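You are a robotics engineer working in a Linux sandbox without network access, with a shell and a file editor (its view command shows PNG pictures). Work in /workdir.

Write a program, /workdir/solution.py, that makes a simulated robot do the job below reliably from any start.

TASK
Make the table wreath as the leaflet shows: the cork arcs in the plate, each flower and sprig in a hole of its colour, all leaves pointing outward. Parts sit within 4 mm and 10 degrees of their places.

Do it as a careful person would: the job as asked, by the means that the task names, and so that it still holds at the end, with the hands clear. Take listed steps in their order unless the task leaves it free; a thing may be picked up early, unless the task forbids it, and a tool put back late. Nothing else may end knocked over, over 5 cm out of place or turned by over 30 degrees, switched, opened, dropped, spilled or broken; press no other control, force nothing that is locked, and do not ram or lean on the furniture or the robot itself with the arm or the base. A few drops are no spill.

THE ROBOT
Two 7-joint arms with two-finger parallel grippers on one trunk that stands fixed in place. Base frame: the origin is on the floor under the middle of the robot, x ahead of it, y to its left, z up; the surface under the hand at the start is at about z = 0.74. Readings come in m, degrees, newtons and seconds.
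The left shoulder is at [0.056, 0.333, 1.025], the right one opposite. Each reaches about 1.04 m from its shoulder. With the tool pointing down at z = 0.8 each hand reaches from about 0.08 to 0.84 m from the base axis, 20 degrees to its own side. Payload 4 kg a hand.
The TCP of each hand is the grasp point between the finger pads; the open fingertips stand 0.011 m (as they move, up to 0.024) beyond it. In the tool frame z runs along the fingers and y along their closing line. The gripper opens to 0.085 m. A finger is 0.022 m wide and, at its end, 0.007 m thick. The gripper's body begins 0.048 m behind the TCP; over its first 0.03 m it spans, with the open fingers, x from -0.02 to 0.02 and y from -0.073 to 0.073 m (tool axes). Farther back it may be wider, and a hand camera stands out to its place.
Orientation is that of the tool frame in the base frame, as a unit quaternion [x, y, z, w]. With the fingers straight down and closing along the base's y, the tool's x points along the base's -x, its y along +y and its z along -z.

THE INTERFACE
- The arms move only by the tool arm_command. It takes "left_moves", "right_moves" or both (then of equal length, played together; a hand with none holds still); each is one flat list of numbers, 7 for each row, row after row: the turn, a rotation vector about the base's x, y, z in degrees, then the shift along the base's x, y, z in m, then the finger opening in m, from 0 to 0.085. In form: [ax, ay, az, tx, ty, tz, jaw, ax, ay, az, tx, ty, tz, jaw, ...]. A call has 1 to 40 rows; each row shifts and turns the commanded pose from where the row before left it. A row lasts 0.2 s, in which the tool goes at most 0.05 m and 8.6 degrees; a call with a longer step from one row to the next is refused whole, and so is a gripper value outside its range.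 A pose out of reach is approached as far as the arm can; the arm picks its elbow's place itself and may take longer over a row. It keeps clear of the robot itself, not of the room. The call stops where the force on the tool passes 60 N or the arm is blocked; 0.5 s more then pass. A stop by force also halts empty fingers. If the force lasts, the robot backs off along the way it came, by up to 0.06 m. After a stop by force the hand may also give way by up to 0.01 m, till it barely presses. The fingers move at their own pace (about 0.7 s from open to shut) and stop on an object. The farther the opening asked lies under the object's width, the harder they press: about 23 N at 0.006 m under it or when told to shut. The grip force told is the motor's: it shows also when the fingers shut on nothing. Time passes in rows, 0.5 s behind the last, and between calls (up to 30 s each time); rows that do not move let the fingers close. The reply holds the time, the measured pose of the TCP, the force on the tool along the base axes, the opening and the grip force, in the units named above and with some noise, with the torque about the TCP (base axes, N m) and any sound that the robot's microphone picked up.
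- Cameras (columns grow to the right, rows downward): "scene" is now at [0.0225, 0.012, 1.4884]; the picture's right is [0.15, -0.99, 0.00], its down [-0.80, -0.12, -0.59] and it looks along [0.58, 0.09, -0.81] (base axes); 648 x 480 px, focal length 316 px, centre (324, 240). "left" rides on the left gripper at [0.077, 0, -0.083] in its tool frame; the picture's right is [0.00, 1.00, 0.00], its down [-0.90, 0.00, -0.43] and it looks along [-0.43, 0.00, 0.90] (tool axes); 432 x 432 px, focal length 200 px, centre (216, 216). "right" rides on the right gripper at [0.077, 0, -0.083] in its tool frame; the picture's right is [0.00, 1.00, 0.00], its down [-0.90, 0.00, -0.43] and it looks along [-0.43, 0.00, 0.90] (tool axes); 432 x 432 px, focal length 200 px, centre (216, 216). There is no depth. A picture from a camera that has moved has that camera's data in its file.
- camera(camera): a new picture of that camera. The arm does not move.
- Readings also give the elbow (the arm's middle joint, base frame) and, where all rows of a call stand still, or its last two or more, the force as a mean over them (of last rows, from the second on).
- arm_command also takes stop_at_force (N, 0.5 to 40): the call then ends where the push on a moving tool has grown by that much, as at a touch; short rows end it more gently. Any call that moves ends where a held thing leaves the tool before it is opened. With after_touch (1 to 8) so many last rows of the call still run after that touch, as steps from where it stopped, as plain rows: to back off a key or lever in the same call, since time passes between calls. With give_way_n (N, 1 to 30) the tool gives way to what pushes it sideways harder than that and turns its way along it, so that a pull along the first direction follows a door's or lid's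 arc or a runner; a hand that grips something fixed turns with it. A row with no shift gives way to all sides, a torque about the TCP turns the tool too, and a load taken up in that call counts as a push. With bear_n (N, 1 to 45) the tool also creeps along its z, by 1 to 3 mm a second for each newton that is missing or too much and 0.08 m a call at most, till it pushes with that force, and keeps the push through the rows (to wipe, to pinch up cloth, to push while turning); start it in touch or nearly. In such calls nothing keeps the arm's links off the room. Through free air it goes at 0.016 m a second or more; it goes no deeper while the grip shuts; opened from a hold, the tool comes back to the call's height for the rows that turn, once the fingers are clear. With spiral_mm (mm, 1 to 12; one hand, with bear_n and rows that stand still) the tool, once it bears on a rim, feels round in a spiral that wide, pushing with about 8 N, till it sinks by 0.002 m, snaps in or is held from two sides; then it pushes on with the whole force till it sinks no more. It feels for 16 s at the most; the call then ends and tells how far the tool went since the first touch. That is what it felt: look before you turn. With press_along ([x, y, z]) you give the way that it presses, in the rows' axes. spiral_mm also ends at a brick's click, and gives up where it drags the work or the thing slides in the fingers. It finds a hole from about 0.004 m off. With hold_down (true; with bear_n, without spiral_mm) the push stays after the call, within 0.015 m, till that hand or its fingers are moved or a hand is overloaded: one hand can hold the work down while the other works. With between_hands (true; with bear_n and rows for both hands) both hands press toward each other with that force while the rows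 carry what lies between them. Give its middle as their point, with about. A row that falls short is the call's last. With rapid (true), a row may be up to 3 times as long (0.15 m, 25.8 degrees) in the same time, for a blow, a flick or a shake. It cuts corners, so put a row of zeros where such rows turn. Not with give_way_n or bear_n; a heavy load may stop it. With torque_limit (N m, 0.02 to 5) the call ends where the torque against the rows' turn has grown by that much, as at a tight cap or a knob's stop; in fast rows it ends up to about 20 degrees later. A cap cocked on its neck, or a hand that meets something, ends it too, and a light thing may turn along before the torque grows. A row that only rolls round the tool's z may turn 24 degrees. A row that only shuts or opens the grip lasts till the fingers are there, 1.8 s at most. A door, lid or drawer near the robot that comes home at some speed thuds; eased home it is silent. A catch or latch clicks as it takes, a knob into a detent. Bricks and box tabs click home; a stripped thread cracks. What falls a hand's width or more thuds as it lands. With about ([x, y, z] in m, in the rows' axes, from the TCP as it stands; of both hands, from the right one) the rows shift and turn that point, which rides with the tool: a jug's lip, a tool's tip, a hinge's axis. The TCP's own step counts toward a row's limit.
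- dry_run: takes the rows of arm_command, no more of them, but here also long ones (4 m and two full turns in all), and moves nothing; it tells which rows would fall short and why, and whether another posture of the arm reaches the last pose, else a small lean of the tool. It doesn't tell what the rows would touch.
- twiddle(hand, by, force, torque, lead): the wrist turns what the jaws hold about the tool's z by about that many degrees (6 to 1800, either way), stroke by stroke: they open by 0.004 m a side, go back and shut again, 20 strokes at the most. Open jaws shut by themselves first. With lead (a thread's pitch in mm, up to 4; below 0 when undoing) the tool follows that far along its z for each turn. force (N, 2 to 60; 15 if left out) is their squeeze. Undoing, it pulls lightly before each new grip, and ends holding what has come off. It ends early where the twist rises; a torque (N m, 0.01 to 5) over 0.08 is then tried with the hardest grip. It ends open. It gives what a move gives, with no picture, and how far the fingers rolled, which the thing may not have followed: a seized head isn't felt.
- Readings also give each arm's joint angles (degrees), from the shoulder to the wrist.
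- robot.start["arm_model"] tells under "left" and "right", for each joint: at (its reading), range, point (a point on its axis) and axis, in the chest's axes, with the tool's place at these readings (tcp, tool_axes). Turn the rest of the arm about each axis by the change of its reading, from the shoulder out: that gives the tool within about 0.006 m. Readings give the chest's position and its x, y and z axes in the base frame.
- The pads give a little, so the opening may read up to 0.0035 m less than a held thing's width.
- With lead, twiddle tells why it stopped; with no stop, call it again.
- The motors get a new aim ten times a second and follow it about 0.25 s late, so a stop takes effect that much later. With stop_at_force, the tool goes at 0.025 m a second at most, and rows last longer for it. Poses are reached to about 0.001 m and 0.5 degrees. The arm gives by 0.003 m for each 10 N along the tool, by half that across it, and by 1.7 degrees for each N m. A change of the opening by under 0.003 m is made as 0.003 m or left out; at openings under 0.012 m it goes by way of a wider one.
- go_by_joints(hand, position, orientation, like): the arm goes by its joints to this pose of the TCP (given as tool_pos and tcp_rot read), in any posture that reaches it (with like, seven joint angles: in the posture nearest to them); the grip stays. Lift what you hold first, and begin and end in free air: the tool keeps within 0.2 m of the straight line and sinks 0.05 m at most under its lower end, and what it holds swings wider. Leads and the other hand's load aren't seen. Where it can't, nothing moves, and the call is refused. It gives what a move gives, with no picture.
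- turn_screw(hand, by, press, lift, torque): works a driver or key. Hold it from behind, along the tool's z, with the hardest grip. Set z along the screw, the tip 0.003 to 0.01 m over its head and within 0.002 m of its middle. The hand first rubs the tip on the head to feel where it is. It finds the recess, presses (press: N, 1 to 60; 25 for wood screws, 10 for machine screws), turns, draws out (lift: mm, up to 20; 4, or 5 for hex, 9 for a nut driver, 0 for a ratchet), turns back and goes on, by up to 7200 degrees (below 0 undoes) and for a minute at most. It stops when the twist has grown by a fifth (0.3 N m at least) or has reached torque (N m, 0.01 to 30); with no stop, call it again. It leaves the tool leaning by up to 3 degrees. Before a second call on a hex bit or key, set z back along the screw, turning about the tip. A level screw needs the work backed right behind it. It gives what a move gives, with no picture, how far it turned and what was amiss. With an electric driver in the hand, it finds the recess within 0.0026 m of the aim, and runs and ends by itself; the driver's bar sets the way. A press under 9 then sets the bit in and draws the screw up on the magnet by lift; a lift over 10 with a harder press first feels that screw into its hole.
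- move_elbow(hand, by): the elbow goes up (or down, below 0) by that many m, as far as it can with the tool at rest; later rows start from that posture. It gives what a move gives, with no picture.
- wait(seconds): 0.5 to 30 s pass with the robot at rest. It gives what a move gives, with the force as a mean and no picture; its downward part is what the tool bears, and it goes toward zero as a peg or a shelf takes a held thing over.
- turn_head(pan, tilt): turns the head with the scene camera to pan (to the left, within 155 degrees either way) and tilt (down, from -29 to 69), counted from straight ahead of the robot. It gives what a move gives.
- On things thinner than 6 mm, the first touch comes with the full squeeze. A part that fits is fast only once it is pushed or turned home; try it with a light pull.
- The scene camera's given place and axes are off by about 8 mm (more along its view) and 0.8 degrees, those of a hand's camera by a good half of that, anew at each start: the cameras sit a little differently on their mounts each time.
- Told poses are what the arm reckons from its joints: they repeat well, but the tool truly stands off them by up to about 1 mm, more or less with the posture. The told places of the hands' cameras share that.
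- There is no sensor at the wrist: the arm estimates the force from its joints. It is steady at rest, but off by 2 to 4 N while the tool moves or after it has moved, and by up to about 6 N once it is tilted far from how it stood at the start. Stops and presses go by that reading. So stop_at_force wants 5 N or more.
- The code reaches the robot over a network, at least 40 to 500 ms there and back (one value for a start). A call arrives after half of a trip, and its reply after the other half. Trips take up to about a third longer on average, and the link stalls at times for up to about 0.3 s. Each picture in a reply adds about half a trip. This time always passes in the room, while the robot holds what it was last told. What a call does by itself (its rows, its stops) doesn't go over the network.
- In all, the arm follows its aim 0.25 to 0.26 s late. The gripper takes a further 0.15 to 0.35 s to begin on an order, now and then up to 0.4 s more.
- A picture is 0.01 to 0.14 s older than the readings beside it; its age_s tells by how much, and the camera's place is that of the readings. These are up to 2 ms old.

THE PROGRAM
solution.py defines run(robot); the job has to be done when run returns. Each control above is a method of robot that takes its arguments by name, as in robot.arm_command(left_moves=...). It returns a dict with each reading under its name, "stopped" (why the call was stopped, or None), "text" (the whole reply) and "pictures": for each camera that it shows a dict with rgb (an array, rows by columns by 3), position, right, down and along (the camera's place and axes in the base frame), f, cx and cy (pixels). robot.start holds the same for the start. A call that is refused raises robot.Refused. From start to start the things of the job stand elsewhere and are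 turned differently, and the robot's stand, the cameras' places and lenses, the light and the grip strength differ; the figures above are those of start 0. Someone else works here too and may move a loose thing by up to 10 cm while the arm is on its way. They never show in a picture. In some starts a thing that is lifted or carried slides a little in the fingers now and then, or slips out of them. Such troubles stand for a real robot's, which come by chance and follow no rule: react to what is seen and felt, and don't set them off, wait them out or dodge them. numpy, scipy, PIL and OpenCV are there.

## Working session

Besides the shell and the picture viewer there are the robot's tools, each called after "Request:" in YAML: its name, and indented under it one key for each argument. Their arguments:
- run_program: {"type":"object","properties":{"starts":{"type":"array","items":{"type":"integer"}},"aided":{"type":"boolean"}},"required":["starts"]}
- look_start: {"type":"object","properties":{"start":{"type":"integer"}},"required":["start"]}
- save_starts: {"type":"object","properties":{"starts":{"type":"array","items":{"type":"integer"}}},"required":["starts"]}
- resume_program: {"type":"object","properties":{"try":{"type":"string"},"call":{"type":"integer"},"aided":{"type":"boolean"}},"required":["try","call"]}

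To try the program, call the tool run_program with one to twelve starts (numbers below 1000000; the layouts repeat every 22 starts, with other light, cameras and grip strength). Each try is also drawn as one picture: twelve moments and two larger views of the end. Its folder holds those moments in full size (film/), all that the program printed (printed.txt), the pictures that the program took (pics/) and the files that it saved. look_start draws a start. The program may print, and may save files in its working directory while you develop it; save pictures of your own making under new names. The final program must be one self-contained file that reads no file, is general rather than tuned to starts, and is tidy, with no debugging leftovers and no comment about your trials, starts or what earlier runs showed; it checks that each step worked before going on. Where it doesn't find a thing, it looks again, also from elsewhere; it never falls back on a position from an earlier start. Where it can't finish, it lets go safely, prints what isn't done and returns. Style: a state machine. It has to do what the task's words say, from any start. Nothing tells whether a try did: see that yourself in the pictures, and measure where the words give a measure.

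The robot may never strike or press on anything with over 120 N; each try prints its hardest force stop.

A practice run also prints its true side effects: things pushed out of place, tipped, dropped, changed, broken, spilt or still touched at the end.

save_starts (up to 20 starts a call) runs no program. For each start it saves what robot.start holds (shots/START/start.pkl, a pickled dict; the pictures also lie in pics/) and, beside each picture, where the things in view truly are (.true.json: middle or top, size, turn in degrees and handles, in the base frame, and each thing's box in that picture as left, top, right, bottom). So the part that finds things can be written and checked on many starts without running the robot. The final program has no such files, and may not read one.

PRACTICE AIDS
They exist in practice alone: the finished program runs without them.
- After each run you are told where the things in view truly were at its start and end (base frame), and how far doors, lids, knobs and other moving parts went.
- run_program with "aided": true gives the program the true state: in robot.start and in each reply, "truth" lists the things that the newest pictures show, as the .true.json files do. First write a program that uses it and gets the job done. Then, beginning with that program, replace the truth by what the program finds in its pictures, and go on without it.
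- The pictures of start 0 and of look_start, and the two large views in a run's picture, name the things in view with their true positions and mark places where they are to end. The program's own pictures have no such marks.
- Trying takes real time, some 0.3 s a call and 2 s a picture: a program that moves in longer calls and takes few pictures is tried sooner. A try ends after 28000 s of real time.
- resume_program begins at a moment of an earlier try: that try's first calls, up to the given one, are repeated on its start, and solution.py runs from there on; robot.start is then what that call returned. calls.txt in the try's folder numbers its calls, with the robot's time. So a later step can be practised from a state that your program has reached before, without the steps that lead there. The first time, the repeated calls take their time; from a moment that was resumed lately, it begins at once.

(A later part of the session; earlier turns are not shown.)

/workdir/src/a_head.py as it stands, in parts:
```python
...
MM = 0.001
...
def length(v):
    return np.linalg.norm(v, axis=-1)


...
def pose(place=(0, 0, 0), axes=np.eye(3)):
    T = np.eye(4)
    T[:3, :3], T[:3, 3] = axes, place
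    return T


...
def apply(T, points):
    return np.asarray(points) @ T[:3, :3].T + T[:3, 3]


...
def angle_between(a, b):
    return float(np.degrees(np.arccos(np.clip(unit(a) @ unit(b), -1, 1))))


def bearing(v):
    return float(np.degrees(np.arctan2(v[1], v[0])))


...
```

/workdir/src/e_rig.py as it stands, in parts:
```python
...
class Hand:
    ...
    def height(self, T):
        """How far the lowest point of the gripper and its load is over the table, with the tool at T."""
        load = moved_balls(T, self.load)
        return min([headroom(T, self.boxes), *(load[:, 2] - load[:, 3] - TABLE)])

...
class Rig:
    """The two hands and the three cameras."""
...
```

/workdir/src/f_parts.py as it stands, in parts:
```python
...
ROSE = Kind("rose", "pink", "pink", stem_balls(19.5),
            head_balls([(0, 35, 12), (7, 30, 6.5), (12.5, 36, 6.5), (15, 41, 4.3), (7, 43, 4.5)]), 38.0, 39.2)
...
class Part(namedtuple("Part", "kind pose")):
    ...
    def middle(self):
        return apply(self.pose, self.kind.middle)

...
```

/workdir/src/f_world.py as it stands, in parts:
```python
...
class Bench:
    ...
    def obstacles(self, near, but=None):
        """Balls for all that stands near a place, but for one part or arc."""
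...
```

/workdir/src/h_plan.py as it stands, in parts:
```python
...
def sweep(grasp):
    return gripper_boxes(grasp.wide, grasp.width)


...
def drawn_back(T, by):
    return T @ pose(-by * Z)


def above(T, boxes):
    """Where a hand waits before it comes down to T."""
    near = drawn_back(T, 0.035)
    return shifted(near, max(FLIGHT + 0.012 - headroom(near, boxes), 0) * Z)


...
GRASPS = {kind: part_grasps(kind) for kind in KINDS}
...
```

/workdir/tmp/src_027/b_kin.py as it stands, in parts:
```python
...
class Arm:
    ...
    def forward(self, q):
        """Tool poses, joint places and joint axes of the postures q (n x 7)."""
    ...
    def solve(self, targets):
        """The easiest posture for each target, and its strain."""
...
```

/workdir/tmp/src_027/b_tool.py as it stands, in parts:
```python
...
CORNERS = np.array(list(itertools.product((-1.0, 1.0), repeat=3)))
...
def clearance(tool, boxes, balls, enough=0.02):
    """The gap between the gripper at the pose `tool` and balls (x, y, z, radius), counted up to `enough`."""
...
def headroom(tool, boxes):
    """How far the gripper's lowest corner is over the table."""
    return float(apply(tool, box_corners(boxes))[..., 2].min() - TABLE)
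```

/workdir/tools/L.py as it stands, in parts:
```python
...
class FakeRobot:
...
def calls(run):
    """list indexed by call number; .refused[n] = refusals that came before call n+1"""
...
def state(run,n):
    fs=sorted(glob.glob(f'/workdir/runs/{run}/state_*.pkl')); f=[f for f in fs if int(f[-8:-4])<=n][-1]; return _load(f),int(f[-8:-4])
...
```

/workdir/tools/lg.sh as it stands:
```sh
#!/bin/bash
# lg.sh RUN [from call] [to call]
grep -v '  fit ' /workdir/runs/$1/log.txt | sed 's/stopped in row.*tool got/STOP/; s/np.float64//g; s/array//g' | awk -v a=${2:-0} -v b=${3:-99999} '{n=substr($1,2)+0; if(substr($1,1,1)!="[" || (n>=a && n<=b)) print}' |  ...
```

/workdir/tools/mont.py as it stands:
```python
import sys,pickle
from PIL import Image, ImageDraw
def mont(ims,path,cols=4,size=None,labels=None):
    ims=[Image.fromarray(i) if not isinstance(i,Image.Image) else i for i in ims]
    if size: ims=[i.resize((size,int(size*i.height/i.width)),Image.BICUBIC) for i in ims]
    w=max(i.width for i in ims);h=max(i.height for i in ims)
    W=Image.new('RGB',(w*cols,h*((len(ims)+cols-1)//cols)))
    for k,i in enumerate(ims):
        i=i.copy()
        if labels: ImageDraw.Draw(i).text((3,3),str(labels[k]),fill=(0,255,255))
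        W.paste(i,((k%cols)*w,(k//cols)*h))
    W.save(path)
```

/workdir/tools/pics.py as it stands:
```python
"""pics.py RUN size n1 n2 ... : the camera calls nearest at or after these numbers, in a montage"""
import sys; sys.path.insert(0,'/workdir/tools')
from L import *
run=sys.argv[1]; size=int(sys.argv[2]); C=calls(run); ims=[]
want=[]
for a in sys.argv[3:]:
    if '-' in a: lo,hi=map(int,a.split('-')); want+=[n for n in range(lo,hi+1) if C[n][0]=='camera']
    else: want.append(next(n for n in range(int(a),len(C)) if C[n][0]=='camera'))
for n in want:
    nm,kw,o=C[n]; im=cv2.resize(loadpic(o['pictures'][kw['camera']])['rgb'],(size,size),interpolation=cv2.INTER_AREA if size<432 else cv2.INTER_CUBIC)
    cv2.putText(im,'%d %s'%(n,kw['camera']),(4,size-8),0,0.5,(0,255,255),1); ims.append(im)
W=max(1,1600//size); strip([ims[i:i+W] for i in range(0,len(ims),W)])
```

```bash
cd /workdir && python3 - <<'E'
import sys; sys.path.insert(0,'tools')
from L import *
c=calls('029_start44')
j,k=state('029_start44',987)
print(k)
h=j.rig.hands['right']
j.rig.readings=c[989][2]
q0=np.array(c[989][2]['right_joint angles']); q1=np.array(c[990][2]['right_joint angles'])
print(c[990][2]['text'])
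way=np.linspace(q0,q1,17)
T,P,A=h.arm.forward(way)
for t,p in zip(T,P):
    print(t[:3,3].round(3),t[:3,2].round(2),round(h.height(t),3),p[3:,2].round(3))
print(j.bench.plate[:3,3])
for t in c[991][2]['truth']: print(t['name'],t['centre'])
E
ls runs/029_start44/film | head -20; cat runs/029_start44/calls.txt | sed -n 985,995p | cut -c1-200
```

```text
982
t: 2603.2
left_tool_pos: [0.34, 0.5001, 1.0001]
left_tcp_rot: [1.0, -0.003, 0.0, -0.001]
left_wrist_force: [2.0, -2.9, -1.6]
left_wrist_torque: [0.42, 0.19, 0.06]
left_opening: 0.0853
left_grasp_force: 0.0
left_joint angles: [-47.1, 6.6, -17.5, 108.8, 2.3, 64.8, 29.1]
left_elbow: [0.0881, 0.368, 1.443]
right_tool_pos: [0.3966, 0.3169, 0.8538]
right_tcp_rot: [0.687, 0.619, 0.282, -0.255]
right_wrist_force: [-1.0, -0.4, 0.7]
right_wrist_torque: [-0.1, 0.1, -0.21]
right_opening: 0.0491
right_grasp_force: 0.0
right_joint angles: [23.6, 66.0, -60.7, 86.3, 85.4, 22.9, -31.7]
right_elbow: [0.414, -0.1851, 1.201]
chest position: [0.0, 0.0001, 1.0247]
chest axes: [[1.0, 0.0, 0.0], [0.0, 1.0, 0.0], [0.0, 0.0, 1.0]]
head pan, tilt: [8.9, 57.1]
heard: thud
[ 0.34  -0.499  0.999] [-0.  0. -1.] 0.238 [1.443 1.354 1.309 1.141]
[ 0.371 -0.494  0.986] [-0.02 -0.06 -1.  ] 0.223 [1.439 1.344 1.295 1.128]
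[ 0.406 -0.483  0.972] [-0.   -0.11 -0.99] 0.208 [1.434 1.332 1.28  1.114]
[ 0.443 -0.464  0.959] [ 0.03 -0.15 -0.99] 0.193 [1.426 1.32  1.265 1.099]
[ 0.48  -0.435  0.945] [ 0.07 -0.17 -0.98] 0.178 [1.418 1.307 1.25  1.085]
[ 0.517 -0.397  0.931] [ 0.13 -0.17 -0.98] 0.163 [1.407 1.293 1.234 1.07 ]
[ 0.549 -0.35   0.918] [ 0.19 -0.15 -0.97] 0.149 [1.395 1.278 1.218 1.056]
[ 0.576 -0.294  0.904] [ 0.24 -0.11 -0.96] 0.135 [1.381 1.263 1.202 1.041]
[ 0.595 -0.231  0.891] [ 0.29 -0.05 -0.95] 0.122 [1.366 1.248 1.187 1.027]
[ 0.605 -0.163  0.88 ] [ 0.33  0.03 -0.94] 0.11 [1.35  1.233 1.172 1.014]
[ 0.605 -0.09   0.869] [ 0.35  0.13 -0.93] 0.1 [1.332 1.217 1.157 1.001]
[ 0.595 -0.015  0.861] [ 0.35  0.23 -0.91] 0.093 [1.313 1.201 1.142 0.99 ]
[0.574 0.059 0.855] [ 0.33  0.34 -0.88] 0.087 [1.293 1.185 1.128 0.98 ]
[0.542 0.131 0.851] [ 0.29  0.44 -0.85] 0.084 [1.271 1.168 1.114 0.972]
[0.502 0.199 0.85 ] [ 0.23  0.54 -0.81] 0.084 [1.249 1.152 1.1   0.965]
[0.453 0.262 0.851] [ 0.16  0.63 -0.76] 0.086 [1.225 1.135 1.087 0.959]
[0.397 0.317 0.854] [ 0.07  0.7  -0.71] 0.092 [1.201 1.119 1.074 0.955]
[0.4737 0.1248 0.772 ]
wreath plate [0.449, 0.26, 0.748]
cork arc [0.374, 0.299, 0.76]
cork arc [0.488, 0.337, 0.76]
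cork arc [0.409, 0.184, 0.76]
cork arc [0.504, 0.263, 0.785]
paper rose [0.376, 0.319, 0.778]
paper buttercup [0.356, 0.25, 0.778]
paper buttercup [0.439, 0.355, 0.778]
paper rose [0.39, 0.186, 0.778]
paper buttercup [0.642, 0.357, 0.765]
paper rose [0.508, 0.335, 0.778]
paper rose [0.482, 0.28, 0.784]
paper buttercup [0.181, 0.559, 0.019]
leaf sprig [0.424, 0.262, 0.778]
leaf sprig [0.415, 0.141, 0.775]
leaf sprig [0.33, 0.291, 0.775]
00_0s.png
01_107s.png
02_240s.png
03_529s.png
04_988s.png
05_1357s.png
06_1679s.png
07_2206s.png
08_2809s.png
09_3192s.png
10_3482s.png
11_3750s.png
985 2588.0 s go_by_joints
986 2590.3 s go_by_joints
987 2590.6 s camera
988 2596.1 s go_by_joints
989 2597.9 s arm_command
990 2603.2 s go_by_joints
991 2603.5 s camera
992 2609.4 s go_by_joints
993 2613.2 s go_by_joints
994 2613.5 s camera
995 2622.3 s go_by_joints
```

```bash
cd /workdir && python3 - <<'E'
import sys; sys.path.insert(0,'tools')
from L import *
c=calls('029_start44')
for n in (977,982,984,987,991):
  if c[n][0]=='camera':
    print(n)
    for t in c[n][2]['truth']:
        if 'sprig' not in t['name']: print('   ',t['name'],t['centre'])
E
python3 tools/pics.py 029_start44 400 982 984 987 991
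```

```text
982
    wreath plate [0.475, 0.125, 0.748]
    cork arc [0.413, 0.185, 0.76]
    cork arc [0.535, 0.187, 0.76]
    cork arc [0.415, 0.064, 0.76]
    cork arc [0.534, 0.066, 0.76]
    paper rose [0.421, 0.204, 0.778]
    paper buttercup [0.382, 0.143, 0.778]
    paper buttercup [0.493, 0.219, 0.778]
    paper rose [0.396, 0.072, 0.778]
    paper buttercup [0.642, 0.357, 0.765]
    paper rose [0.553, 0.179, 0.778]
    paper rose [0.526, 0.047, 0.778]
    paper buttercup [0.402, 0.362, 0.758]
984
    wreath plate [0.475, 0.125, 0.748]
    cork arc [0.413, 0.185, 0.76]
    cork arc [0.535, 0.187, 0.76]
    cork arc [0.415, 0.064, 0.76]
    cork arc [0.534, 0.066, 0.76]
    paper rose [0.421, 0.204, 0.778]
    paper buttercup [0.382, 0.143, 0.778]
    paper buttercup [0.493, 0.219, 0.778]
    paper rose [0.396, 0.072, 0.778]
    paper buttercup [0.642, 0.357, 0.765]
    paper rose [0.553, 0.179, 0.778]
    paper rose [0.526, 0.047, 0.778]
    paper buttercup [0.402, 0.362, 0.758]
987
    wreath plate [0.475, 0.125, 0.748]
    cork arc [0.413, 0.185, 0.76]
    cork arc [0.535, 0.187, 0.76]
    cork arc [0.415, 0.064, 0.76]
    cork arc [0.534, 0.066, 0.76]
    paper rose [0.421, 0.204, 0.778]
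    paper buttercup [0.382, 0.143, 0.778]
    paper buttercup [0.493, 0.219, 0.778]
    paper rose [0.396, 0.072, 0.778]
    paper buttercup [0.642, 0.357, 0.765]
    paper rose [0.553, 0.179, 0.778]
    paper rose [0.526, 0.047, 0.778]
    paper buttercup [0.402, 0.362, 0.758]
991
    wreath plate [0.449, 0.26, 0.748]
    cork arc [0.374, 0.299, 0.76]
    cork arc [0.488, 0.337, 0.76]
    cork arc [0.409, 0.184, 0.76]
    cork arc [0.504, 0.263, 0.785]
    paper rose [0.376, 0.319, 0.778]
    paper buttercup [0.356, 0.25, 0.778]
    paper buttercup [0.439, 0.355, 0.778]
    paper rose [0.39, 0.186, 0.778]
    paper buttercup [0.642, 0.357, 0.765]
    paper rose [0.508, 0.335, 0.778]
    paper rose [0.482, 0.28, 0.784]
    paper buttercup [0.181, 0.559, 0.019]
```

View /workdir/tmp/a.png

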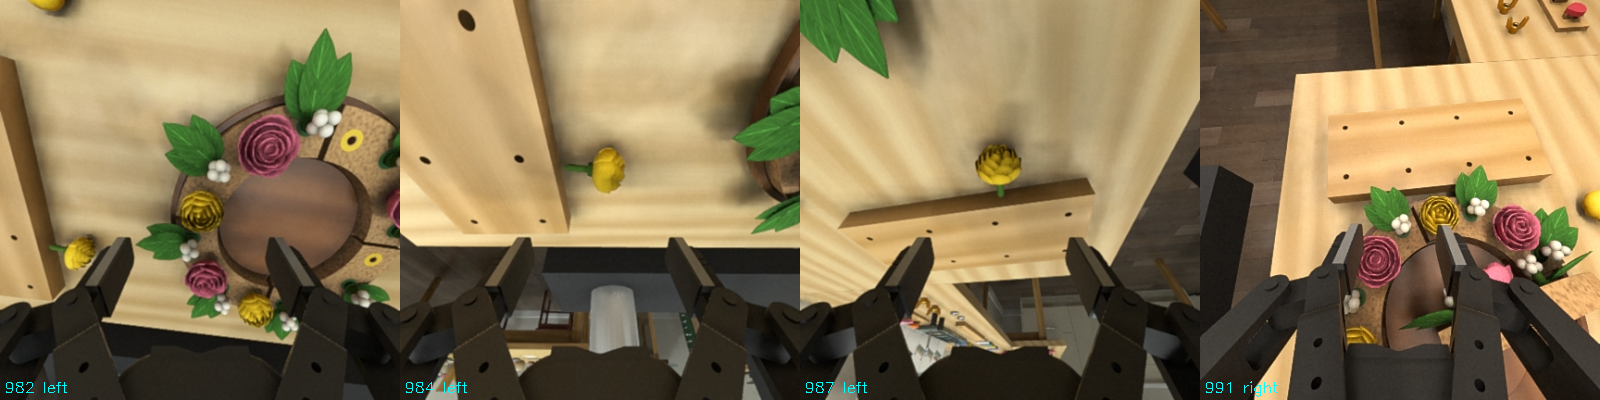

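```bash
cd /workdir && cat > tmp/dev.py <<'E'
import sys; sys.path.insert(0,'tools')
from L import *
rows=[]
for run in sorted(os.listdir('runs')):
    if not run.startswith(('027','028','029')): continue
    c=calls(run); rig=Rig(FakeRobot(c[0][2])); last=c[0][2]; lt=0
    for i,(n,kw,o) in enumerate(c):
        if n=='go_by_joints':
            h=rig.hands[kw['hand']]; q0=np.array(last[kw['hand']+'_joint angles']); q1=np.array(o[kw['hand']+'_joint angles'])
            T=h.arm.forward(np.linspace(q0,q1,25))[0]; p=T[:,:3,3]; d=p[-1]-p[0]
            s=np.clip((p-p[0])@d/max(d@d,1e-9),0,1); dev=length(p-p[0]-s[:,None]*d).max()
            dev2=length(p-np.linspace(p[0],p[-1],25)).max()
            sink=min(p[0,2],p[-1,2])-p[:,2].min()
            rows.append((run,i,dev,dev2,sink,np.abs(q1-q0).max(),o['t']-last['t'],min(p[0,2],p[-1,2]),np.abs(q1-np.array(kw['like'])).max(),c[i-1][0]))
        if isinstance(o,dict) and 'left_tool_pos' in o: last=o
    for k,v in c.refused.items():
        for e in v: print(run,k,e[0],e[2][:200])
A=np.array([r[2:9] for r in rows])
print(len(A),(A[:,0]>0.2).sum(),(A[:,0]>0.15).sum(),(A[:,0]>0.1).sum(),(A[:,2]>0.05).sum(),(A[:,2]>0.03).sum(),'like off',(A[:,6]>10).sum(),(A[:,6]>20).sum(),A[:,6].max())
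for r in rows:
    if r[2]>0.185 or r[4]>0.045 or r[8]>20: print(r[0],r[1],np.round(r[2:9],3),r[9])
pickle.dump(rows,open('tmp/dev.pkl','wb'))
E
python3 tmp/dev.py | cut -c1-220 | tail -90
```

```text
027_start22 503 go_by_joints it found no way there; nothing moved
027_start22 589 go_by_joints it found no way there; nothing moved
027_start25 434 go_by_joints it found no way there; nothing moved
027_start25 470 go_by_joints it found no way there; nothing moved
027_start41 429 go_by_joints it found no way there; nothing moved
027_start42 344 go_by_joints it found no way there; nothing moved
027_start42 763 go_by_joints it found no way there; nothing moved
027_start42 776 go_by_joints it found no way there; nothing moved
027_start42 813 go_by_joints it found no way there; nothing moved
027_start43 298 go_by_joints it found no way there; nothing moved
027_start43 500 go_by_joints it found no way there; nothing moved
027_start43 562 go_by_joints it found no way there; nothing moved
027_start43 634 go_by_joints it found no way there; nothing moved
028_start26 272 go_by_joints it found no way there; nothing moved
028_start26 711 go_by_joints it found no way there; nothing moved
028_start27 686 go_by_joints it found no way there; nothing moved
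028_start29 453 go_by_joints it found no way there; nothing moved
028_start29 498 go_by_joints it found no way there; nothing moved
028_start29 764 go_by_joints it found no way there; nothing moved
028_start32 460 go_by_joints it found no way there; nothing moved
028_start32 558 go_by_joints it found no way there; nothing moved
028_start32 609 go_by_joints it found no way there; nothing moved
028_start36 452 go_by_joints it found no way there; nothing moved
028_start36 500 go_by_joints it found no way there; nothing moved
029_start23 238 go_by_joints it found no way there; nothing moved
029_start23 447 go_by_joints it found no way there; nothing moved
029_start40 462 go_by_joints it found no way there; nothing moved
029_start40 555 go_by_joints it found no way there; nothing moved
029_start40 618 go_by_joints it found no way there; nothing moved
029_start40 806 go_by_joints it found no way there; nothing moved
029_start44 502 go_by_joints it found no way there; nothing moved
029_start44 607 go_by_joints it found no way there; nothing moved
029_start44 889 go_by_joints it found no way there; nothing moved
029_start44 1026 go_by_joints it found no way there; nothing moved
029_start47 469 go_by_joints it found no way there; nothing moved
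029_start47 507 go_by_joints it found no way there; nothing moved
029_start49 545 go_by_joints it found no way there; nothing moved
029_start64 674 go_by_joints it found no way there; nothing moved
029_start64 711 go_by_joints it found no way there; nothing moved
5944 14 62 262 3 6 like off 12 9 111.42000069809104
027_start22 542 [ 0.004  0.004  0.001 51.7    6.3    0.867 57.385] arm_command
027_start22 915 [ 0.242  0.263  0.004 79.8    5.1    0.855  1.269] arm_command
027_start22 934 [  0.152   0.154   0.08  127.2     9.      0.94    0.563] camera
027_start25 619 [  0.26    0.272   0.    103.8     5.5     0.855   0.971] arm_command
027_start27 215 [ 0.002  0.002  0.001 24.2    5.9    0.868 35.453] arm_command
027_start27 326 [ 0.     0.     0.    32.9    3.5    0.946 61.338] camera
027_start41 571 [  0.204   0.213   0.    104.9     5.5     0.853   0.453] arm_command
027_start41 689 [ 0.029  0.03   0.    45.2    3.3    0.874 40.551] go_by_joints
027_start41 777 [  0.105   0.105   0.052 120.1     7.5     0.931   2.275] go_by_joints
027_start41 898 [ 0.1    0.117  0.065 82.8    5.3    0.931  2.527] go_by_joints
027_start42 281 [ 0.006  0.006  0.003 69.1    4.1    0.901 28.851] go_by_joints
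027_start43 1125 [  0.001   0.001   0.     48.9     4.1     0.874 111.42 ] go_by_joints
028_start27 522 [ 0.219  0.228  0.    99.1    5.6    0.855  1.695] arm_command
028_start27 566 [  0.222   0.232   0.    104.1     5.6     0.856   1.572] arm_command
028_start27 574 [  0.222   0.233   0.    108.4     5.8     0.86    1.024] arm_command
028_start27 717 [  0.214   0.225   0.    104.8     5.5     0.856   1.277] arm_command
029_start23 218 [ 0.217  0.244  0.    97.7    5.3    0.861  0.502] arm_command
029_start40 360 [ 0.014  0.014  0.    27.9    2.8    0.877 41.664] go_by_joints
029_start40 733 [ 0.002  0.002  0.    52.2    3.8    0.874 22.944] go_by_joints
029_start40 934 [ 0.203  0.211  0.    93.9    5.4    0.852  1.389] arm_command
029_start44 723 [ 0.     0.     0.     1.3    1.6    0.874 91.798] go_by_joints
029_start44 990 [ 0.247  0.269  0.005 83.8    5.3    0.854  3.007] arm_command
029_start44 992 [ 0.247  0.269  0.002 83.5    6.2    0.854  0.259] camera
029_start47 650 [  0.258   0.27    0.    103.1     5.5     0.855   2.44 ] arm_command
029_start49 431 [ 0.222  0.231  0.    99.5    5.6    0.855  2.855] arm_command
029_start49 479 [  0.221   0.232   0.    104.      5.6     0.856   0.412] arm_command
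029_start64 654 [ 0.185  0.192  0.    72.     3.9    0.855  1.043] arm_command
```

```bash
cd /workdir && W=170 tools/lg.sh 029_start49 640 720 | grep -v 'shift\|File\|^  \| fit \|lead\|yaws\|aside' | head -50; python3 - <<'E'
import sys; sys.path.insert(0,'tools')
from L import *
c=calls('029_start49')
for n in range(646,668):
    nm,kw,o=c[n]
    if nm=='camera': print(n,[(t['centre'],t.get('tilt'),t.get('turn')) for t in o['truth'] if 'rose' in t['name'] and t['centre'][1]>0.4])
    else: print(n,nm,o['left_tool_pos'],o['left_tcp_rot'],o['left_opening'],o['left_grasp_force'],o['stopped'],o.get('heard'))
E
python3 tools/pics.py 029_start49 330 647-712
```

```text
[643 t1612 r1205]   over -0.7 None slide 0.0 lateral [-0.1 -0.1  0.7] [0. 0. 0.]
[645 t1616 r1211] check_planted
[647 t1618 r1214]   examine (1, 1) rose [0.85 0.01] [-0.1 -0.2  0.1] 0.0 0.0 TRUE [0.361, 0.21, 0.778] {'tilt': 0}
[647 t1618 r1214] fetch_part
[651 t1626 r1225]   pick left crown -15 1.1 access [0.3] [-54.  28. -22. 117.  15.  57.  14.]
[654 t1636 r1233]   part rose [0.2463 0.5046 0.7787] 6 [545.37   0.86   0.01] [-3.  -1.8 -0.1] [-2.2  4.3 -0.2]
[662 t1649 r1243]   gripped crown 0.0251 0.1 [ 0.3  0.2 -0.1]
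[664 t1653 r1246] fetch_part: the fingers did not get round the crown
[664 t1653 r1246] fetch_part
[669 t1665 r1259]   pick left crown 0 0.4 access [0.] [-37.  51. -30.  71.  25.  65. -24.]
[672 t1672 r1265]   part rose [0.5965 0.556  0.7791] 0 [635.19   0.88   0.01] [0.3 0.1 0.2] [-0.  0.  0.]
[678 t1682 r1274]   gripped crown 0.0393 14.4 [-0.1  0.1 -0.2]
[679 t1684 r1277] inspect
[687 t1709 r1311]   held  tip [-0.   0.1  0. ] [0.63 0.05] [0.05 0.04 0.06 0.06] mid [ 1.1 -0.  15.5] moved [1.1 0.2 1.6] [ -0.2  -1.7 -10.4]
[687 t1709 r1312] plant
[690 t1720 r1324]   rings (2, 1) 4 2 [ 0.2 -1.2] [ 0.2 -1.3]
[693 t1726 r1333]   over 3.6 STOP slide 0.0 lateral [-0.1  0.1 -3.6] [0. 0. 0.]
[699 t1738 r1347]   tamped 1.9
[700 t1739 r1349] check_planted
[702 t1741 r1352]   examine (2, 1) rose [0.88 0.01] [-0.5 -0.3  0. ] 0.0 0.0 TRUE [0.338, 0.078, 0.778] {'tilt': 0}
[702 t1741 r1352] fetch_part
[708 t1760 r1369] fetch_part: the rose is not where it was
[708 t1760 r1369] fetch_part
[712 t1774 r1382] fetch_part: no way to take the rose
[712 t1774 r1382] fetch_part
[718 t1789 r1395] fetch_part: no way to take the rose
[718 t1789 r1395] fetch_part
Traceback (most recent call last):
KeyError: 'stop condition'
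646 arm_command [0.3703, 0.2134, 0.8462] [0.978, 0.166, -0.12, 0.025] 0.0851 0.1 None None
647 [([0.247, 0.504, 0.765], 0, None), ([0.596, 0.556, 0.765], 0, None)]
648 go_by_joints [0.2386, 0.4992, 0.8533] [0.971, 0.171, -0.165, 0.029] 0.0851 0.1 None None
649 [([0.247, 0.504, 0.765], 0, None), ([0.596, 0.556, 0.765], 0, None)]
650 go_by_joints [0.2504, 0.4945, 0.853] [0.493, 0.853, -0.084, 0.148] 0.0851 0.1 None None
651 [([0.247, 0.504, 0.765], 0, None), ([0.596, 0.556, 0.765], 0, None)]
652 arm_command [0.2505, 0.4943, 0.853] [0.494, 0.853, -0.085, 0.148] 0.0525 0.0 None None
653 go_by_joints [0.2604, 0.5111, 0.858] [0.984, 0.067, -0.155, 0.06] 0.0525 0.1 None None
654 [([0.247, 0.504, 0.765], 0, None), ([0.596, 0.556, 0.765], 0, None)]
655 arm_command [0.2645, 0.5135, 0.8225] [0.977, 0.067, -0.191, 0.074] 0.0525 0.1 None None
656 arm_command [0.251, 0.5067, 0.7907] [0.976, 0.064, -0.192, 0.075] 0.0525 0.1 None None
657 arm_command [0.2512, 0.5068, 0.7907] [0.976, 0.064, -0.192, 0.075] 0.0525 0.2 None None
658 arm_command [0.2512, 0.5068, 0.7907] [0.976, 0.064, -0.192, 0.075] 0.0373 0.1 None None
659 arm_command [0.2512, 0.5068, 0.7907] [0.976, 0.064, -0.192, 0.075] 0.0343 0.1 None None
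660 arm_command [0.2512, 0.5068, 0.7907] [0.976, 0.064, -0.192, 0.075] 0.0314 0.0 None None
661 arm_command [0.2512, 0.5068, 0.7907] [0.976, 0.064, -0.192, 0.075] 0.0284 0.2 None None
662 arm_command [0.2512, 0.5068, 0.7907] [0.976, 0.064, -0.192, 0.075] 0.0251 0.1 None None
663 arm_command [0.2512, 0.5068, 0.7907] [0.976, 0.064, -0.192, 0.075] 0.0525 0.1 None None
664 arm_command [0.2645, 0.5124, 0.8493] [0.977, 0.064, -0.191, 0.074] 0.0525 0.0 None None
665 arm_command [0.2644, 0.5124, 0.849] [0.977, 0.064, -0.191, 0.075] 0.0851 0.2 None None
666 go_by_joints [0.5918, 0.5622, 0.8516] [0.854, -0.493, -0.145, -0.084] 0.0851 0.1 None None
667 [([0.252, 0.45, 0.754], 59, None), ([0.596, 0.556, 0.765], 0, None)]
```

View /workdir/tmp/a.png

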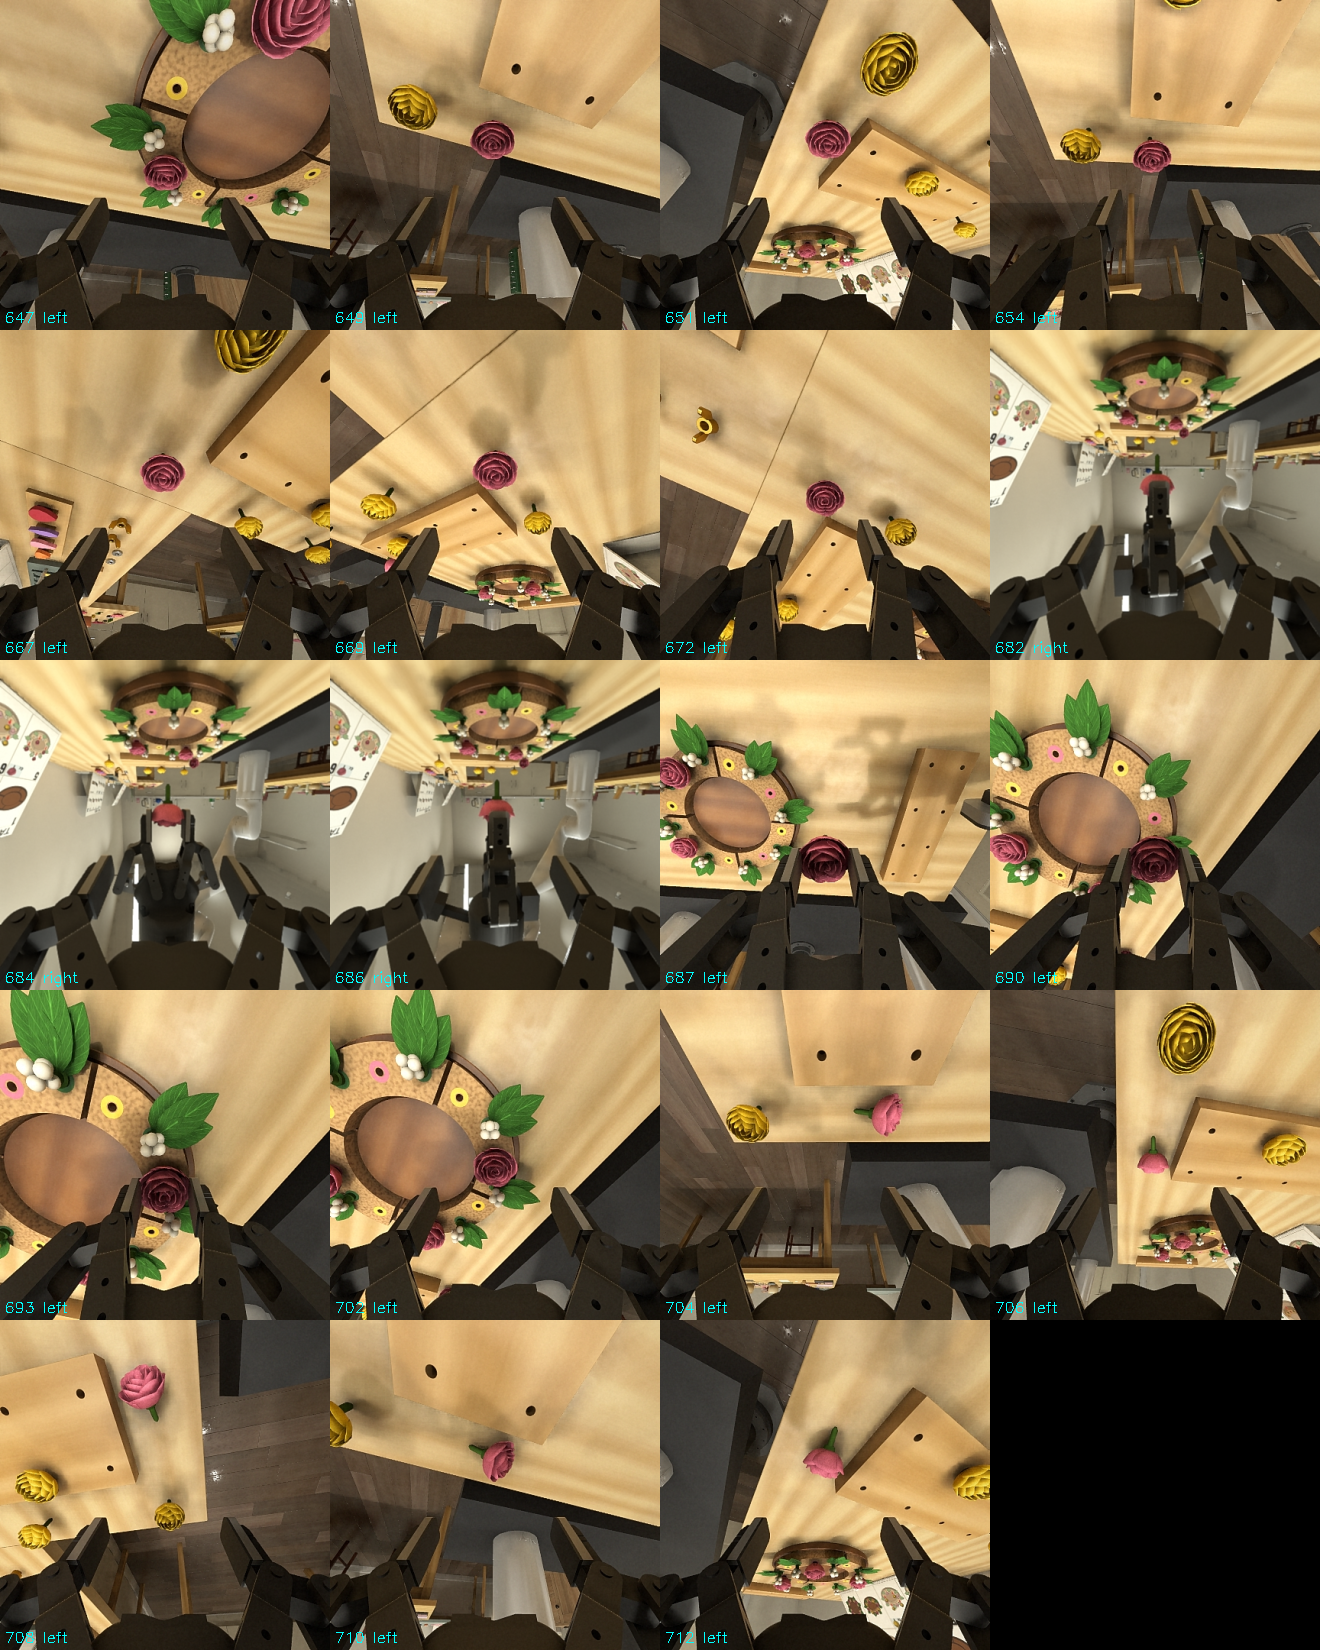

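```bash
cd /workdir && W=200 tools/lg.sh 029_start49 702 760 | grep -v 'shift\|File\|^  \|lead\|yaws\|aside' | head -30; python3 - <<'E'
import sys; sys.path.insert(0,'tools')
from L import *
j,k=state('029_start49',718); print(k)
b=j.bench; P=j.planner
for p in b.loose_parts: print(p.kind.name,p.middle.round(4),round(p.tilt),p.pose[:3,2].round(2))
for r in b.racks: print(r.pose[:3,3],bearing(r.pose[:3,0]),r.half, apply(r.pose, np.append(r.half, 0) * CORNERS[[0, 2, 6, 4]]))
c=calls('029_start49')
for t in c[712][2]['truth']:
    if 'rack' in t['name'] or 'block' in t['name'] or 'rose' in t['name'] or 'holder' in t['name']: print(t)
part=[p for p in b.loose_parts if p.kind is ROSE and p.middle[0]<0.3][0]
G=GRASPS[ROSE]; obs=b.obstacles(part.middle,but=part)
for g in G:
    T,boxes=part.pose@g.tool,sweep(g)
    sl=angle_between(T[:3,2],-Z)
    if sl<70:
        gap=min(clearance(drawn_back(T, back), boxes, obs, 6 * MM) for back in (0, 0.017, 0.035))
        print(g.family,g.lean,round(sl),T[:3,1].round(2),'head',round(headroom(T,boxes)/MM,1),'gap',round(gap/MM,1),[ (h.name,h.arm.solve([above(T,boxes)])[1].round(1),h.arm.solve([T])[1].round(1)) for h in j.hands])
E
```

```text
[702 t1741 r1352]   examine (2, 1) rose [0.88 0.01] [-0.5 -0.3  0. ] 0.0 0.0 TRUE [0.338, 0.078, 0.778] {'tilt': 0}
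[702 t1741 r1352] fetch_part
[708 t1760 r1369] fetch_part: the rose is not where it was
[708 t1760 r1369] fetch_part
[712 t1774 r1382] fetch_part: no way to take the rose
[712 t1774 r1382] fetch_part
[718 t1789 r1395] fetch_part: no way to take the rose
[718 t1789 r1395] fetch_part
[724 t1804 r1408] fetch_part: no way to take the rose
[724 t1804 r1408] fetch_part
[730 t1818 r1421] fetch_part: no way to take the rose
[730 t1818 r1421] fetch_part
[736 t1833 r1434] fetch_part: no way to take the rose
[736 t1833 r1434] fetch_part
[742 t1847 r1446] fetch_part: no way to take the rose
[742 t1847 r1446] fetch_part
[748 t1862 r1460] fetch_part: no way to take the rose
[748 t1862 r1460] fetch_part
[754 t1878 r1471] fetch_part: no way to take the rose
[754 t1878 r1471] fetch_part
[760 t1894 r1482] fetch_part: no way to take the rose
[760 t1894 r1482] fetch_part
Traceback (most recent call last):
KeyError: 'stop condition'
718
buttercup [0.3823 0.5047 0.7802] 7 [0.04 0.11 0.99]
buttercup [0.6008 0.4462 0.775 ] 0 [-0. -0.  1.]
buttercup [0.4412 0.5791 0.7756] 0 [ 0. -0.  1.]
buttercup [0.2541 0.5748 0.7766] 0 [ 0. -0.  1.]
rose [0.2531 0.4381 0.7604] 60 [ 0.14 -0.85  0.51]
[ 0.42   -0.2234  0.765 ] 0.024008095320635418 [0.135  0.0425] [[ 0.285  -0.266   0.765 ]
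 [ 0.285  -0.181   0.765 ]
 [ 0.555  -0.1808  0.765 ]
 [ 0.555  -0.2658  0.765 ]]
[0.4204 0.4694 0.765 ] 0.0709401079194232 [0.135 0.06 ] [[0.2855 0.4093 0.765 ]
 [0.2853 0.5293 0.765 ]
 [0.5553 0.5296 0.765 ]
 [0.5555 0.4096 0.765 ]]
{'name': 'paper rose', 'centre': [0.252, 0.45, 0.754], 'size': [0.04, 0.04, 0.05], 'yaw': 179.0, 'tilt': 59, 'foot_top_z': [0.719, 0.789]}
{'name': 'paper rose', 'centre': [0.493, 0.185, 0.778], 'size': [0.04, 0.04, 0.05], 'yaw': -24.0, 'tilt': 0, 'foot_top_z': [0.753, 0.803]}
{'name': 'paper rose', 'centre': [0.361, 0.21, 0.778], 'size': [0.04, 0.04, 0.05], 'yaw': -144.0, 'tilt': 0, 'foot_top_z': [0.753, 0.803]}
{'name': 'paper rose', 'centre': [0.338, 0.078, 0.778], 'size': [0.04, 0.04, 0.05], 'yaw': -81.0, 'tilt': 0, 'foot_top_z': [0.753, 0.803]}
crown 0 60 [ 0.08 -0.5  -0.86] head -20.5 gap 6.0 [('left', array([1.7]), array([inf])), ('right', array([4.3]), array([inf]))]
crown -15 61 [ 0.08 -0.5  -0.86] head -23.8 gap 6.0 [('left', array([0.6]), array([inf])), ('right', array([1.]), array([inf]))]
crown 15 61 [ 0.08 -0.5  -0.86] head -23.8 gap 6.0 [('left', array([inf]), array([inf])), ('right', array([2.6]), array([inf]))]
crown -30 64 [ 0.08 -0.5  -0.86] head -28.7 gap -2.4 [('left', array([0.6]), array([inf])), ('right', array([1.2]), array([inf]))]
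crown 30 64 [ 0.08 -0.5  -0.86] head -28.7 gap 6.0 [('left', array([inf]), array([inf])), ('right', array([3.2]), array([inf]))]
crown -45 69 [ 0.08 -0.5  -0.86] head -34.7 gap -14.1 [('left', array([0.8]), array([inf])), ('right', array([inf]), array([inf]))]
crown 45 69 [ 0.08 -0.5  -0.86] head -34.7 gap 6.0 [('left', array([inf]), array([inf])), ('right', array([3.8]), array([inf]))]
crown 0 60 [ 0.57 -0.35 -0.75] head -20.1 gap -0.7 [('left', array([2.]), array([inf])), ('right', array([3.1]), array([inf]))]
crown -15 53 [ 0.57 -0.35 -0.75] head -13.3 gap -5.9 [('left', array([1.]), array([inf])), ('right', array([0.8]), array([inf]))]
crown 15 68 [ 0.57 -0.35 -0.75] head -28.7 gap 6.0 [('left', array([3.7]), array([inf])), ('right', array([2.5]), array([inf]))]
crown -30 49 [ 0.57 -0.35 -0.75] head -12.0 gap -10.4 [('left', array([0.7]), array([0.9])), ('right', array([1.7]), array([2.4]))]
crown -45 49 [ 0.57 -0.35 -0.75] head -11.3 gap -10.2 [('left', array([0.6]), array([0.8])), ('right', array([inf]), array([inf]))]
crown -65 53 [ 0.57 -0.35 -0.75] head -13.2 gap -17.3 [('left', array([0.6]), array([inf])), ('right', array([inf]), array([inf]))]
crown -90 64 [ 0.57 -0.35 -0.75] head -25.2 gap -19.2 [('left', array([1.8]), array([inf])), ('right', array([inf]), array([inf]))]
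stem -95 67 [ 0.57 -0.35 -0.75] head -32.4 gap -21.0 [('left', array([2.8]), array([inf])), ('right', array([inf]), array([inf]))]
crown 0 60 [ 0.9  -0.11 -0.43] head -6.9 gap -8.2 [('left', array([2.6]), array([inf])), ('right', array([2.6]), array([inf]))]
crown -15 47 [ 0.9  -0.11 -0.43] head -6.8 gap -9.5 [('left', array([2.]), array([3.3])), ('right', array([0.8]), array([1.4]))]
crown -30 36 [ 0.9  -0.11 -0.43] head -5.8 gap -9.0 [('left', array([1.4]), array([2.6])), ('right', array([1.]), array([1.3]))]
crown -45 28 [ 0.9  -0.11 -0.43] head -4.0 gap -8.8 [('left', array([0.9]), array([1.6])), ('right', array([inf]), array([inf]))]
crown -65 27 [ 0.9  -0.11 -0.43] head -3.7 gap -9.4 [('left', array([0.7]), array([0.8])), ('right', array([inf]), array([inf]))]
crown -90 42 [ 0.9  -0.11 -0.43] head -6.4 gap -9.5 [('left', array([0.7]), array([0.8])), ('right', array([inf]), array([inf]))]
stem -95 46 [ 0.9  -0.11 -0.43] head -12.0 gap -9.4 [('left', array([0.8]), array([inf])), ('right', array([inf]), array([inf]))]
stem -120 67 [ 0.9  -0.11 -0.43] head -46.6 gap -25.2 [('left', array([1.7]), array([inf])), ('right', array([inf]), array([inf]))]
crown 0 60 [0.99 0.17 0.  ] head 6.3 gap -7.9 [('left', array([2.1]), array([inf])), ('right', array([2.5]), array([inf]))]
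crown -15 45 [0.99 0.17 0.  ] head 6.2 gap -7.2 [('left', array([3.6]), array([4.2])), ('right', array([1.1]), array([1.6]))]
crown -30 30 [0.99 0.17 0.  ] head 7.1 gap -6.9 [('left', array([6.4]), array([inf])), ('right', array([0.6]), array([0.8]))]
crown -45 15 [0.99 0.17 0.  ] head 8.9 gap -6.6 [('left', array([inf]), array([inf])), ('right', array([6.3]), array([5.7]))]
crown -65 5 [0.99 0.17 0.  ] head 10.4 gap -6.3 [('left', array([3.6]), array([inf])), ('right', array([inf]), array([inf]))]
crown -90 30 [0.99 0.17 0.  ] head 7.0 gap -5.7 [('left', array([1.3]), array([1.9])), ('right', array([inf]), array([inf]))]
stem -95 35 [0.99 0.17 0.  ] head -5.4 gap -3.4 [('left', array([1.1]), array([1.2])), ('right', array([inf]), array([inf]))]
stem -120 60 [0.99 0.17 0.  ] head -34.3 gap -23.8 [('left', array([1.2]), array([inf])), ('right', array([inf]), array([inf]))]
crown 0 60 [0.81 0.39 0.43] head -6.9 gap -0.1 [('left', array([1.6]), array([inf])), ('right', array([2.3]), array([inf]))]
crown -15 47 [0.81 0.39 0.43] head -6.8 gap -0.8 [('left', array([inf]), array([inf])), ('right', array([1.3]), array([1.9]))]
crown -30 36 [0.81 0.39 0.43] head -5.8 gap -1.4 [('left', array([inf]), array([inf])), ('right', array([0.7]), array([1.1]))]
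crown -45 28 [0.81 0.39 0.43] head -4.0 gap -0.8 [('left', array([inf]), array([inf])), ('right', array([0.9]), array([1.1]))]
crown -65 27 [0.81 0.39 0.43] head -3.7 gap 1.6 [('left', array([inf]), array([inf])), ('right', array([inf]), array([inf]))]
crown -90 42 [0.81 0.39 0.43] head -6.4 gap 0.9 [('left', array([inf]), array([inf])), ('right', array([inf]), array([inf]))]
stem -95 46 [0.81 0.39 0.43] head -12.0 gap 6.0 [('left', array([3.9]), array([inf])), ('right', array([inf]), array([inf]))]
stem -120 67 [0.81 0.39 0.43] head -46.6 gap 0.3 [('left', array([1.9]), array([inf])), ('right', array([inf]), array([inf]))]
crown 0 60 [0.42 0.51 0.75] head -20.1 gap 6.0 [('left', array([1.4]), array([inf])), ('right', array([2.2]), array([inf]))]
crown -15 53 [0.42 0.51 0.75] head -13.3 gap 6.0 [('left', array([inf]), array([inf])), ('right', array([1.7]), array([inf]))]
crown 15 68 [0.42 0.51 0.75] head -28.7 gap 6.0 [('left', array([0.6]), array([inf])), ('right', array([3.]), array([inf]))]
crown -30 49 [0.42 0.51 0.75] head -12.0 gap 6.0 [('left', array([inf]), array([inf])), ('right', array([1.4]), array([1.9]))]
crown -45 49 [0.42 0.51 0.75] head -11.3 gap 6.0 [('left', array([inf]), array([inf])), ('right', array([1.3]), array([1.7]))]
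crown -65 53 [0.42 0.51 0.75] head -13.2 gap 6.0 [('left', array([inf]), array([inf])), ('right', array([1.9]), array([inf]))]
crown -90 64 [0.42 0.51 0.75] head -25.2 gap 6.0 [('left', array([inf]), array([inf])), ('right', array([inf]), array([inf]))]
stem -95 67 [0.42 0.51 0.75] head -32.4 gap 6.0 [('left', array([inf]), array([inf])), ('right', array([inf]), array([inf]))]
crown 0 60 [-0.08  0.5   0.86] head -20.5 gap 6.0 [('left', array([1.2]), array([inf])), ('right', array([2.7]), array([inf]))]
crown -15 61 [-0.08  0.5   0.86] head -23.8 gap 6.0 [('left', array([inf]), array([inf])), ('right', array([2.2]), array([inf]))]
crown 15 61 [-0.08  0.5   0.86] head -23.8 gap 6.0 [('left', array([0.4]), array([inf])), ('right', array([1.8]), array([inf]))]
crown -30 64 [-0.08  0.5   0.86] head -28.7 gap 6.0 [('left', array([inf]), array([inf])), ('right', array([2.]), array([inf]))]
crown 30 64 [-0.08  0.5   0.86] head -28.7 gap 0.9 [('left', array([0.5]), array([inf])), ('right', array([2.5]), array([inf]))]
crown -45 69 [-0.08  0.5   0.86] head -34.7 gap 6.0 [('left', array([inf]), array([inf])), ('right', array([1.9]), array([inf]))]
crown 45 69 [-0.08  0.5   0.86] head -34.7 gap -6.5 [('left', array([1.]), array([inf])), ('right', array([inf]), array([inf]))]
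crown 0 60 [-0.57  0.35  0.75] head -20.1 gap -0.7 [('left', array([1.1]), array([inf])), ('right', array([2.8]), array([inf]))]
crown -15 68 [-0.57  0.35  0.75] head -28.7 gap 6.0 [('left', array([2.5]), array([inf])), ('right', array([3.2]), array([inf]))]
crown 15 53 [-0.57  0.35  0.75] head -13.3 gap -5.9 [('left', array([0.3]), array([inf])), ('right', array([1.8]), array([inf]))]
crown 30 49 [-0.57  0.35  0.75] head -12.0 gap -10.4 [('left', array([0.2]), array([0.3])), ('right', array([5.3]), array([5.6]))]
crown 45 49 [-0.57  0.35  0.75] head -11.3 gap -10.2 [('left', array([0.3]), array([0.4])), ('right', array([inf]), array([inf]))]
crown 65 53 [-0.57  0.35  0.75] head -13.2 gap -17.3 [('left', array([0.5]), array([inf])), ('right', array([inf]), array([inf]))]
crown 90 64 [-0.57  0.35  0.75] head -25.2 gap -19.2 [('left', array([1.9]), array([inf])), ('right', array([inf]), array([inf]))]
stem 95 67 [-0.57  0.35  0.75] head -32.4 gap -21.0 [('left', array([3.]), array([inf])), ('right', array([inf]), array([inf]))]
crown 0 60 [-0.9   0.11  0.43] head -15.2 gap -8.2 [('left', array([1.1]), array([inf])), ('right', array([2.9]), array([inf]))]
crown 15 47 [-0.9   0.11  0.43] head -6.8 gap -9.5 [('left', array([0.9]), array([1.7])), ('right', array([2.]), array([2.9]))]
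crown 30 36 [-0.9   0.11  0.43] head -5.8 gap -9.0 [('left', array([0.6]), array([1.4])), ('right', array([2.7]), array([2.8]))]
crown 45 28 [-0.9   0.11  0.43] head -4.0 gap -8.8 [('left', array([0.4]), array([0.9])), ('right', array([inf]), array([inf]))]
crown 65 27 [-0.9   0.11  0.43] head -3.7 gap -9.4 [('left', array([0.5]), array([0.5])), ('right', array([inf]), array([inf]))]
crown 90 42 [-0.9   0.11  0.43] head -6.4 gap -9.5 [('left', array([0.9]), array([0.9])), ('right', array([inf]), array([inf]))]
stem 95 46 [-0.9   0.11  0.43] head -12.0 gap -9.4 [('left', array([1.]), array([inf])), ('right', array([inf]), array([inf]))]
stem 120 67 [-0.9   0.11  0.43] head -16.7 gap -25.2 [('left', array([1.7]), array([inf])), ('right', array([inf]), array([inf]))]
crown 0 60 [-0.99 -0.17 -0.  ] head -18.6 gap -7.9 [('left', array([1.1]), array([inf])), ('right', array([2.6]), array([inf]))]
crown 15 45 [-0.99 -0.17 -0.  ] head 6.2 gap -7.2 [('left', array([2.4]), array([3.6])), ('right', array([3.6]), array([4.]))]
crown 30 30 [-0.99 -0.17 -0.  ] head 7.1 gap -6.9 [('left', array([3.7]), array([inf])), ('right', array([2.]), array([2.1]))]
crown 45 15 [-0.99 -0.17 -0.  ] head 8.9 gap -6.6 [('left', array([inf]), array([inf])), ('right', array([7.8]), array([7.2]))]
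crown 65 5 [-0.99 -0.17 -0.  ] head 10.4 gap -6.3 [('left', array([3.6]), array([inf])), ('right', array([inf]), array([inf]))]
crown 90 30 [-0.99 -0.17 -0.  ] head 7.0 gap -5.7 [('left', array([1.8]), array([2.2])), ('right', array([inf]), array([inf]))]
stem 95 35 [-0.99 -0.17 -0.  ] head -5.4 gap 2.7 [('left', array([1.6]), array([1.6])), ('right', array([inf]), array([inf]))]
stem 120 60 [-0.99 -0.17 -0.  ] head -8.4 gap -23.8 [('left', array([1.9]), array([inf])), ('right', array([inf]), array([inf]))]
crown 0 60 [-0.81 -0.39 -0.43] head -15.2 gap -0.1 [('left', array([1.3]), array([inf])), ('right', array([2.5]), array([inf]))]
crown 15 47 [-0.81 -0.39 -0.43] head -6.8 gap -0.8 [('left', array([inf]), array([inf])), ('right', array([3.7]), array([3.1]))]
crown 30 36 [-0.81 -0.39 -0.43] head -5.8 gap -1.4 [('left', array([inf]), array([inf])), ('right', array([2.5]), array([4.2]))]
crown 45 28 [-0.81 -0.39 -0.43] head -4.0 gap -0.8 [('left', array([inf]), array([inf])), ('right', array([2.8]), array([3.]))]
crown 65 27 [-0.81 -0.39 -0.43] head -3.7 gap 1.6 [('left', array([inf]), array([inf])), ('right', array([inf]), array([inf]))]
crown 90 42 [-0.81 -0.39 -0.43] head -6.4 gap 0.9 [('left', array([inf]), array([inf])), ('right', array([inf]), array([inf]))]
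stem 95 46 [-0.81 -0.39 -0.43] head -12.0 gap 6.0 [('left', array([4.6]), array([inf])), ('right', array([inf]), array([inf]))]
stem 120 67 [-0.81 -0.39 -0.43] head -16.7 gap 0.3 [('left', array([3.1]), array([inf])), ('right', array([inf]), array([inf]))]
crown 0 60 [-0.42 -0.51 -0.75] head -20.1 gap 6.0 [('left', array([1.4]), array([inf])), ('right', array([4.]), array([inf]))]
crown -15 68 [-0.42 -0.51 -0.75] head -28.7 gap 6.0 [('left', array([0.5]), array([inf])), ('right', array([1.4]), array([inf]))]
crown 15 53 [-0.42 -0.51 -0.75] head -13.3 gap 6.0 [('left', array([inf]), array([inf])), ('right', array([3.]), array([inf]))]
crown 30 49 [-0.42 -0.51 -0.75] head -12.0 gap 6.0 [('left', array([inf]), array([inf])), ('right', array([2.1]), array([2.4]))]
crown 45 49 [-0.42 -0.51 -0.75] head -11.3 gap 6.0 [('left', array([inf]), array([inf])), ('right', array([4.1]), array([3.1]))]
crown 65 53 [-0.42 -0.51 -0.75] head -13.2 gap 6.0 [('left', array([inf]), array([inf])), ('right', array([5.3]), array([inf]))]
crown 90 64 [-0.42 -0.51 -0.75] head -25.2 gap 6.0 [('left', array([inf]), array([inf])), ('right', array([inf]), array([inf]))]
stem 95 67 [-0.42 -0.51 -0.75] head -32.4 gap 6.0 [('left', array([inf]), array([inf])), ('right', array([inf]), array([inf]))]
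```

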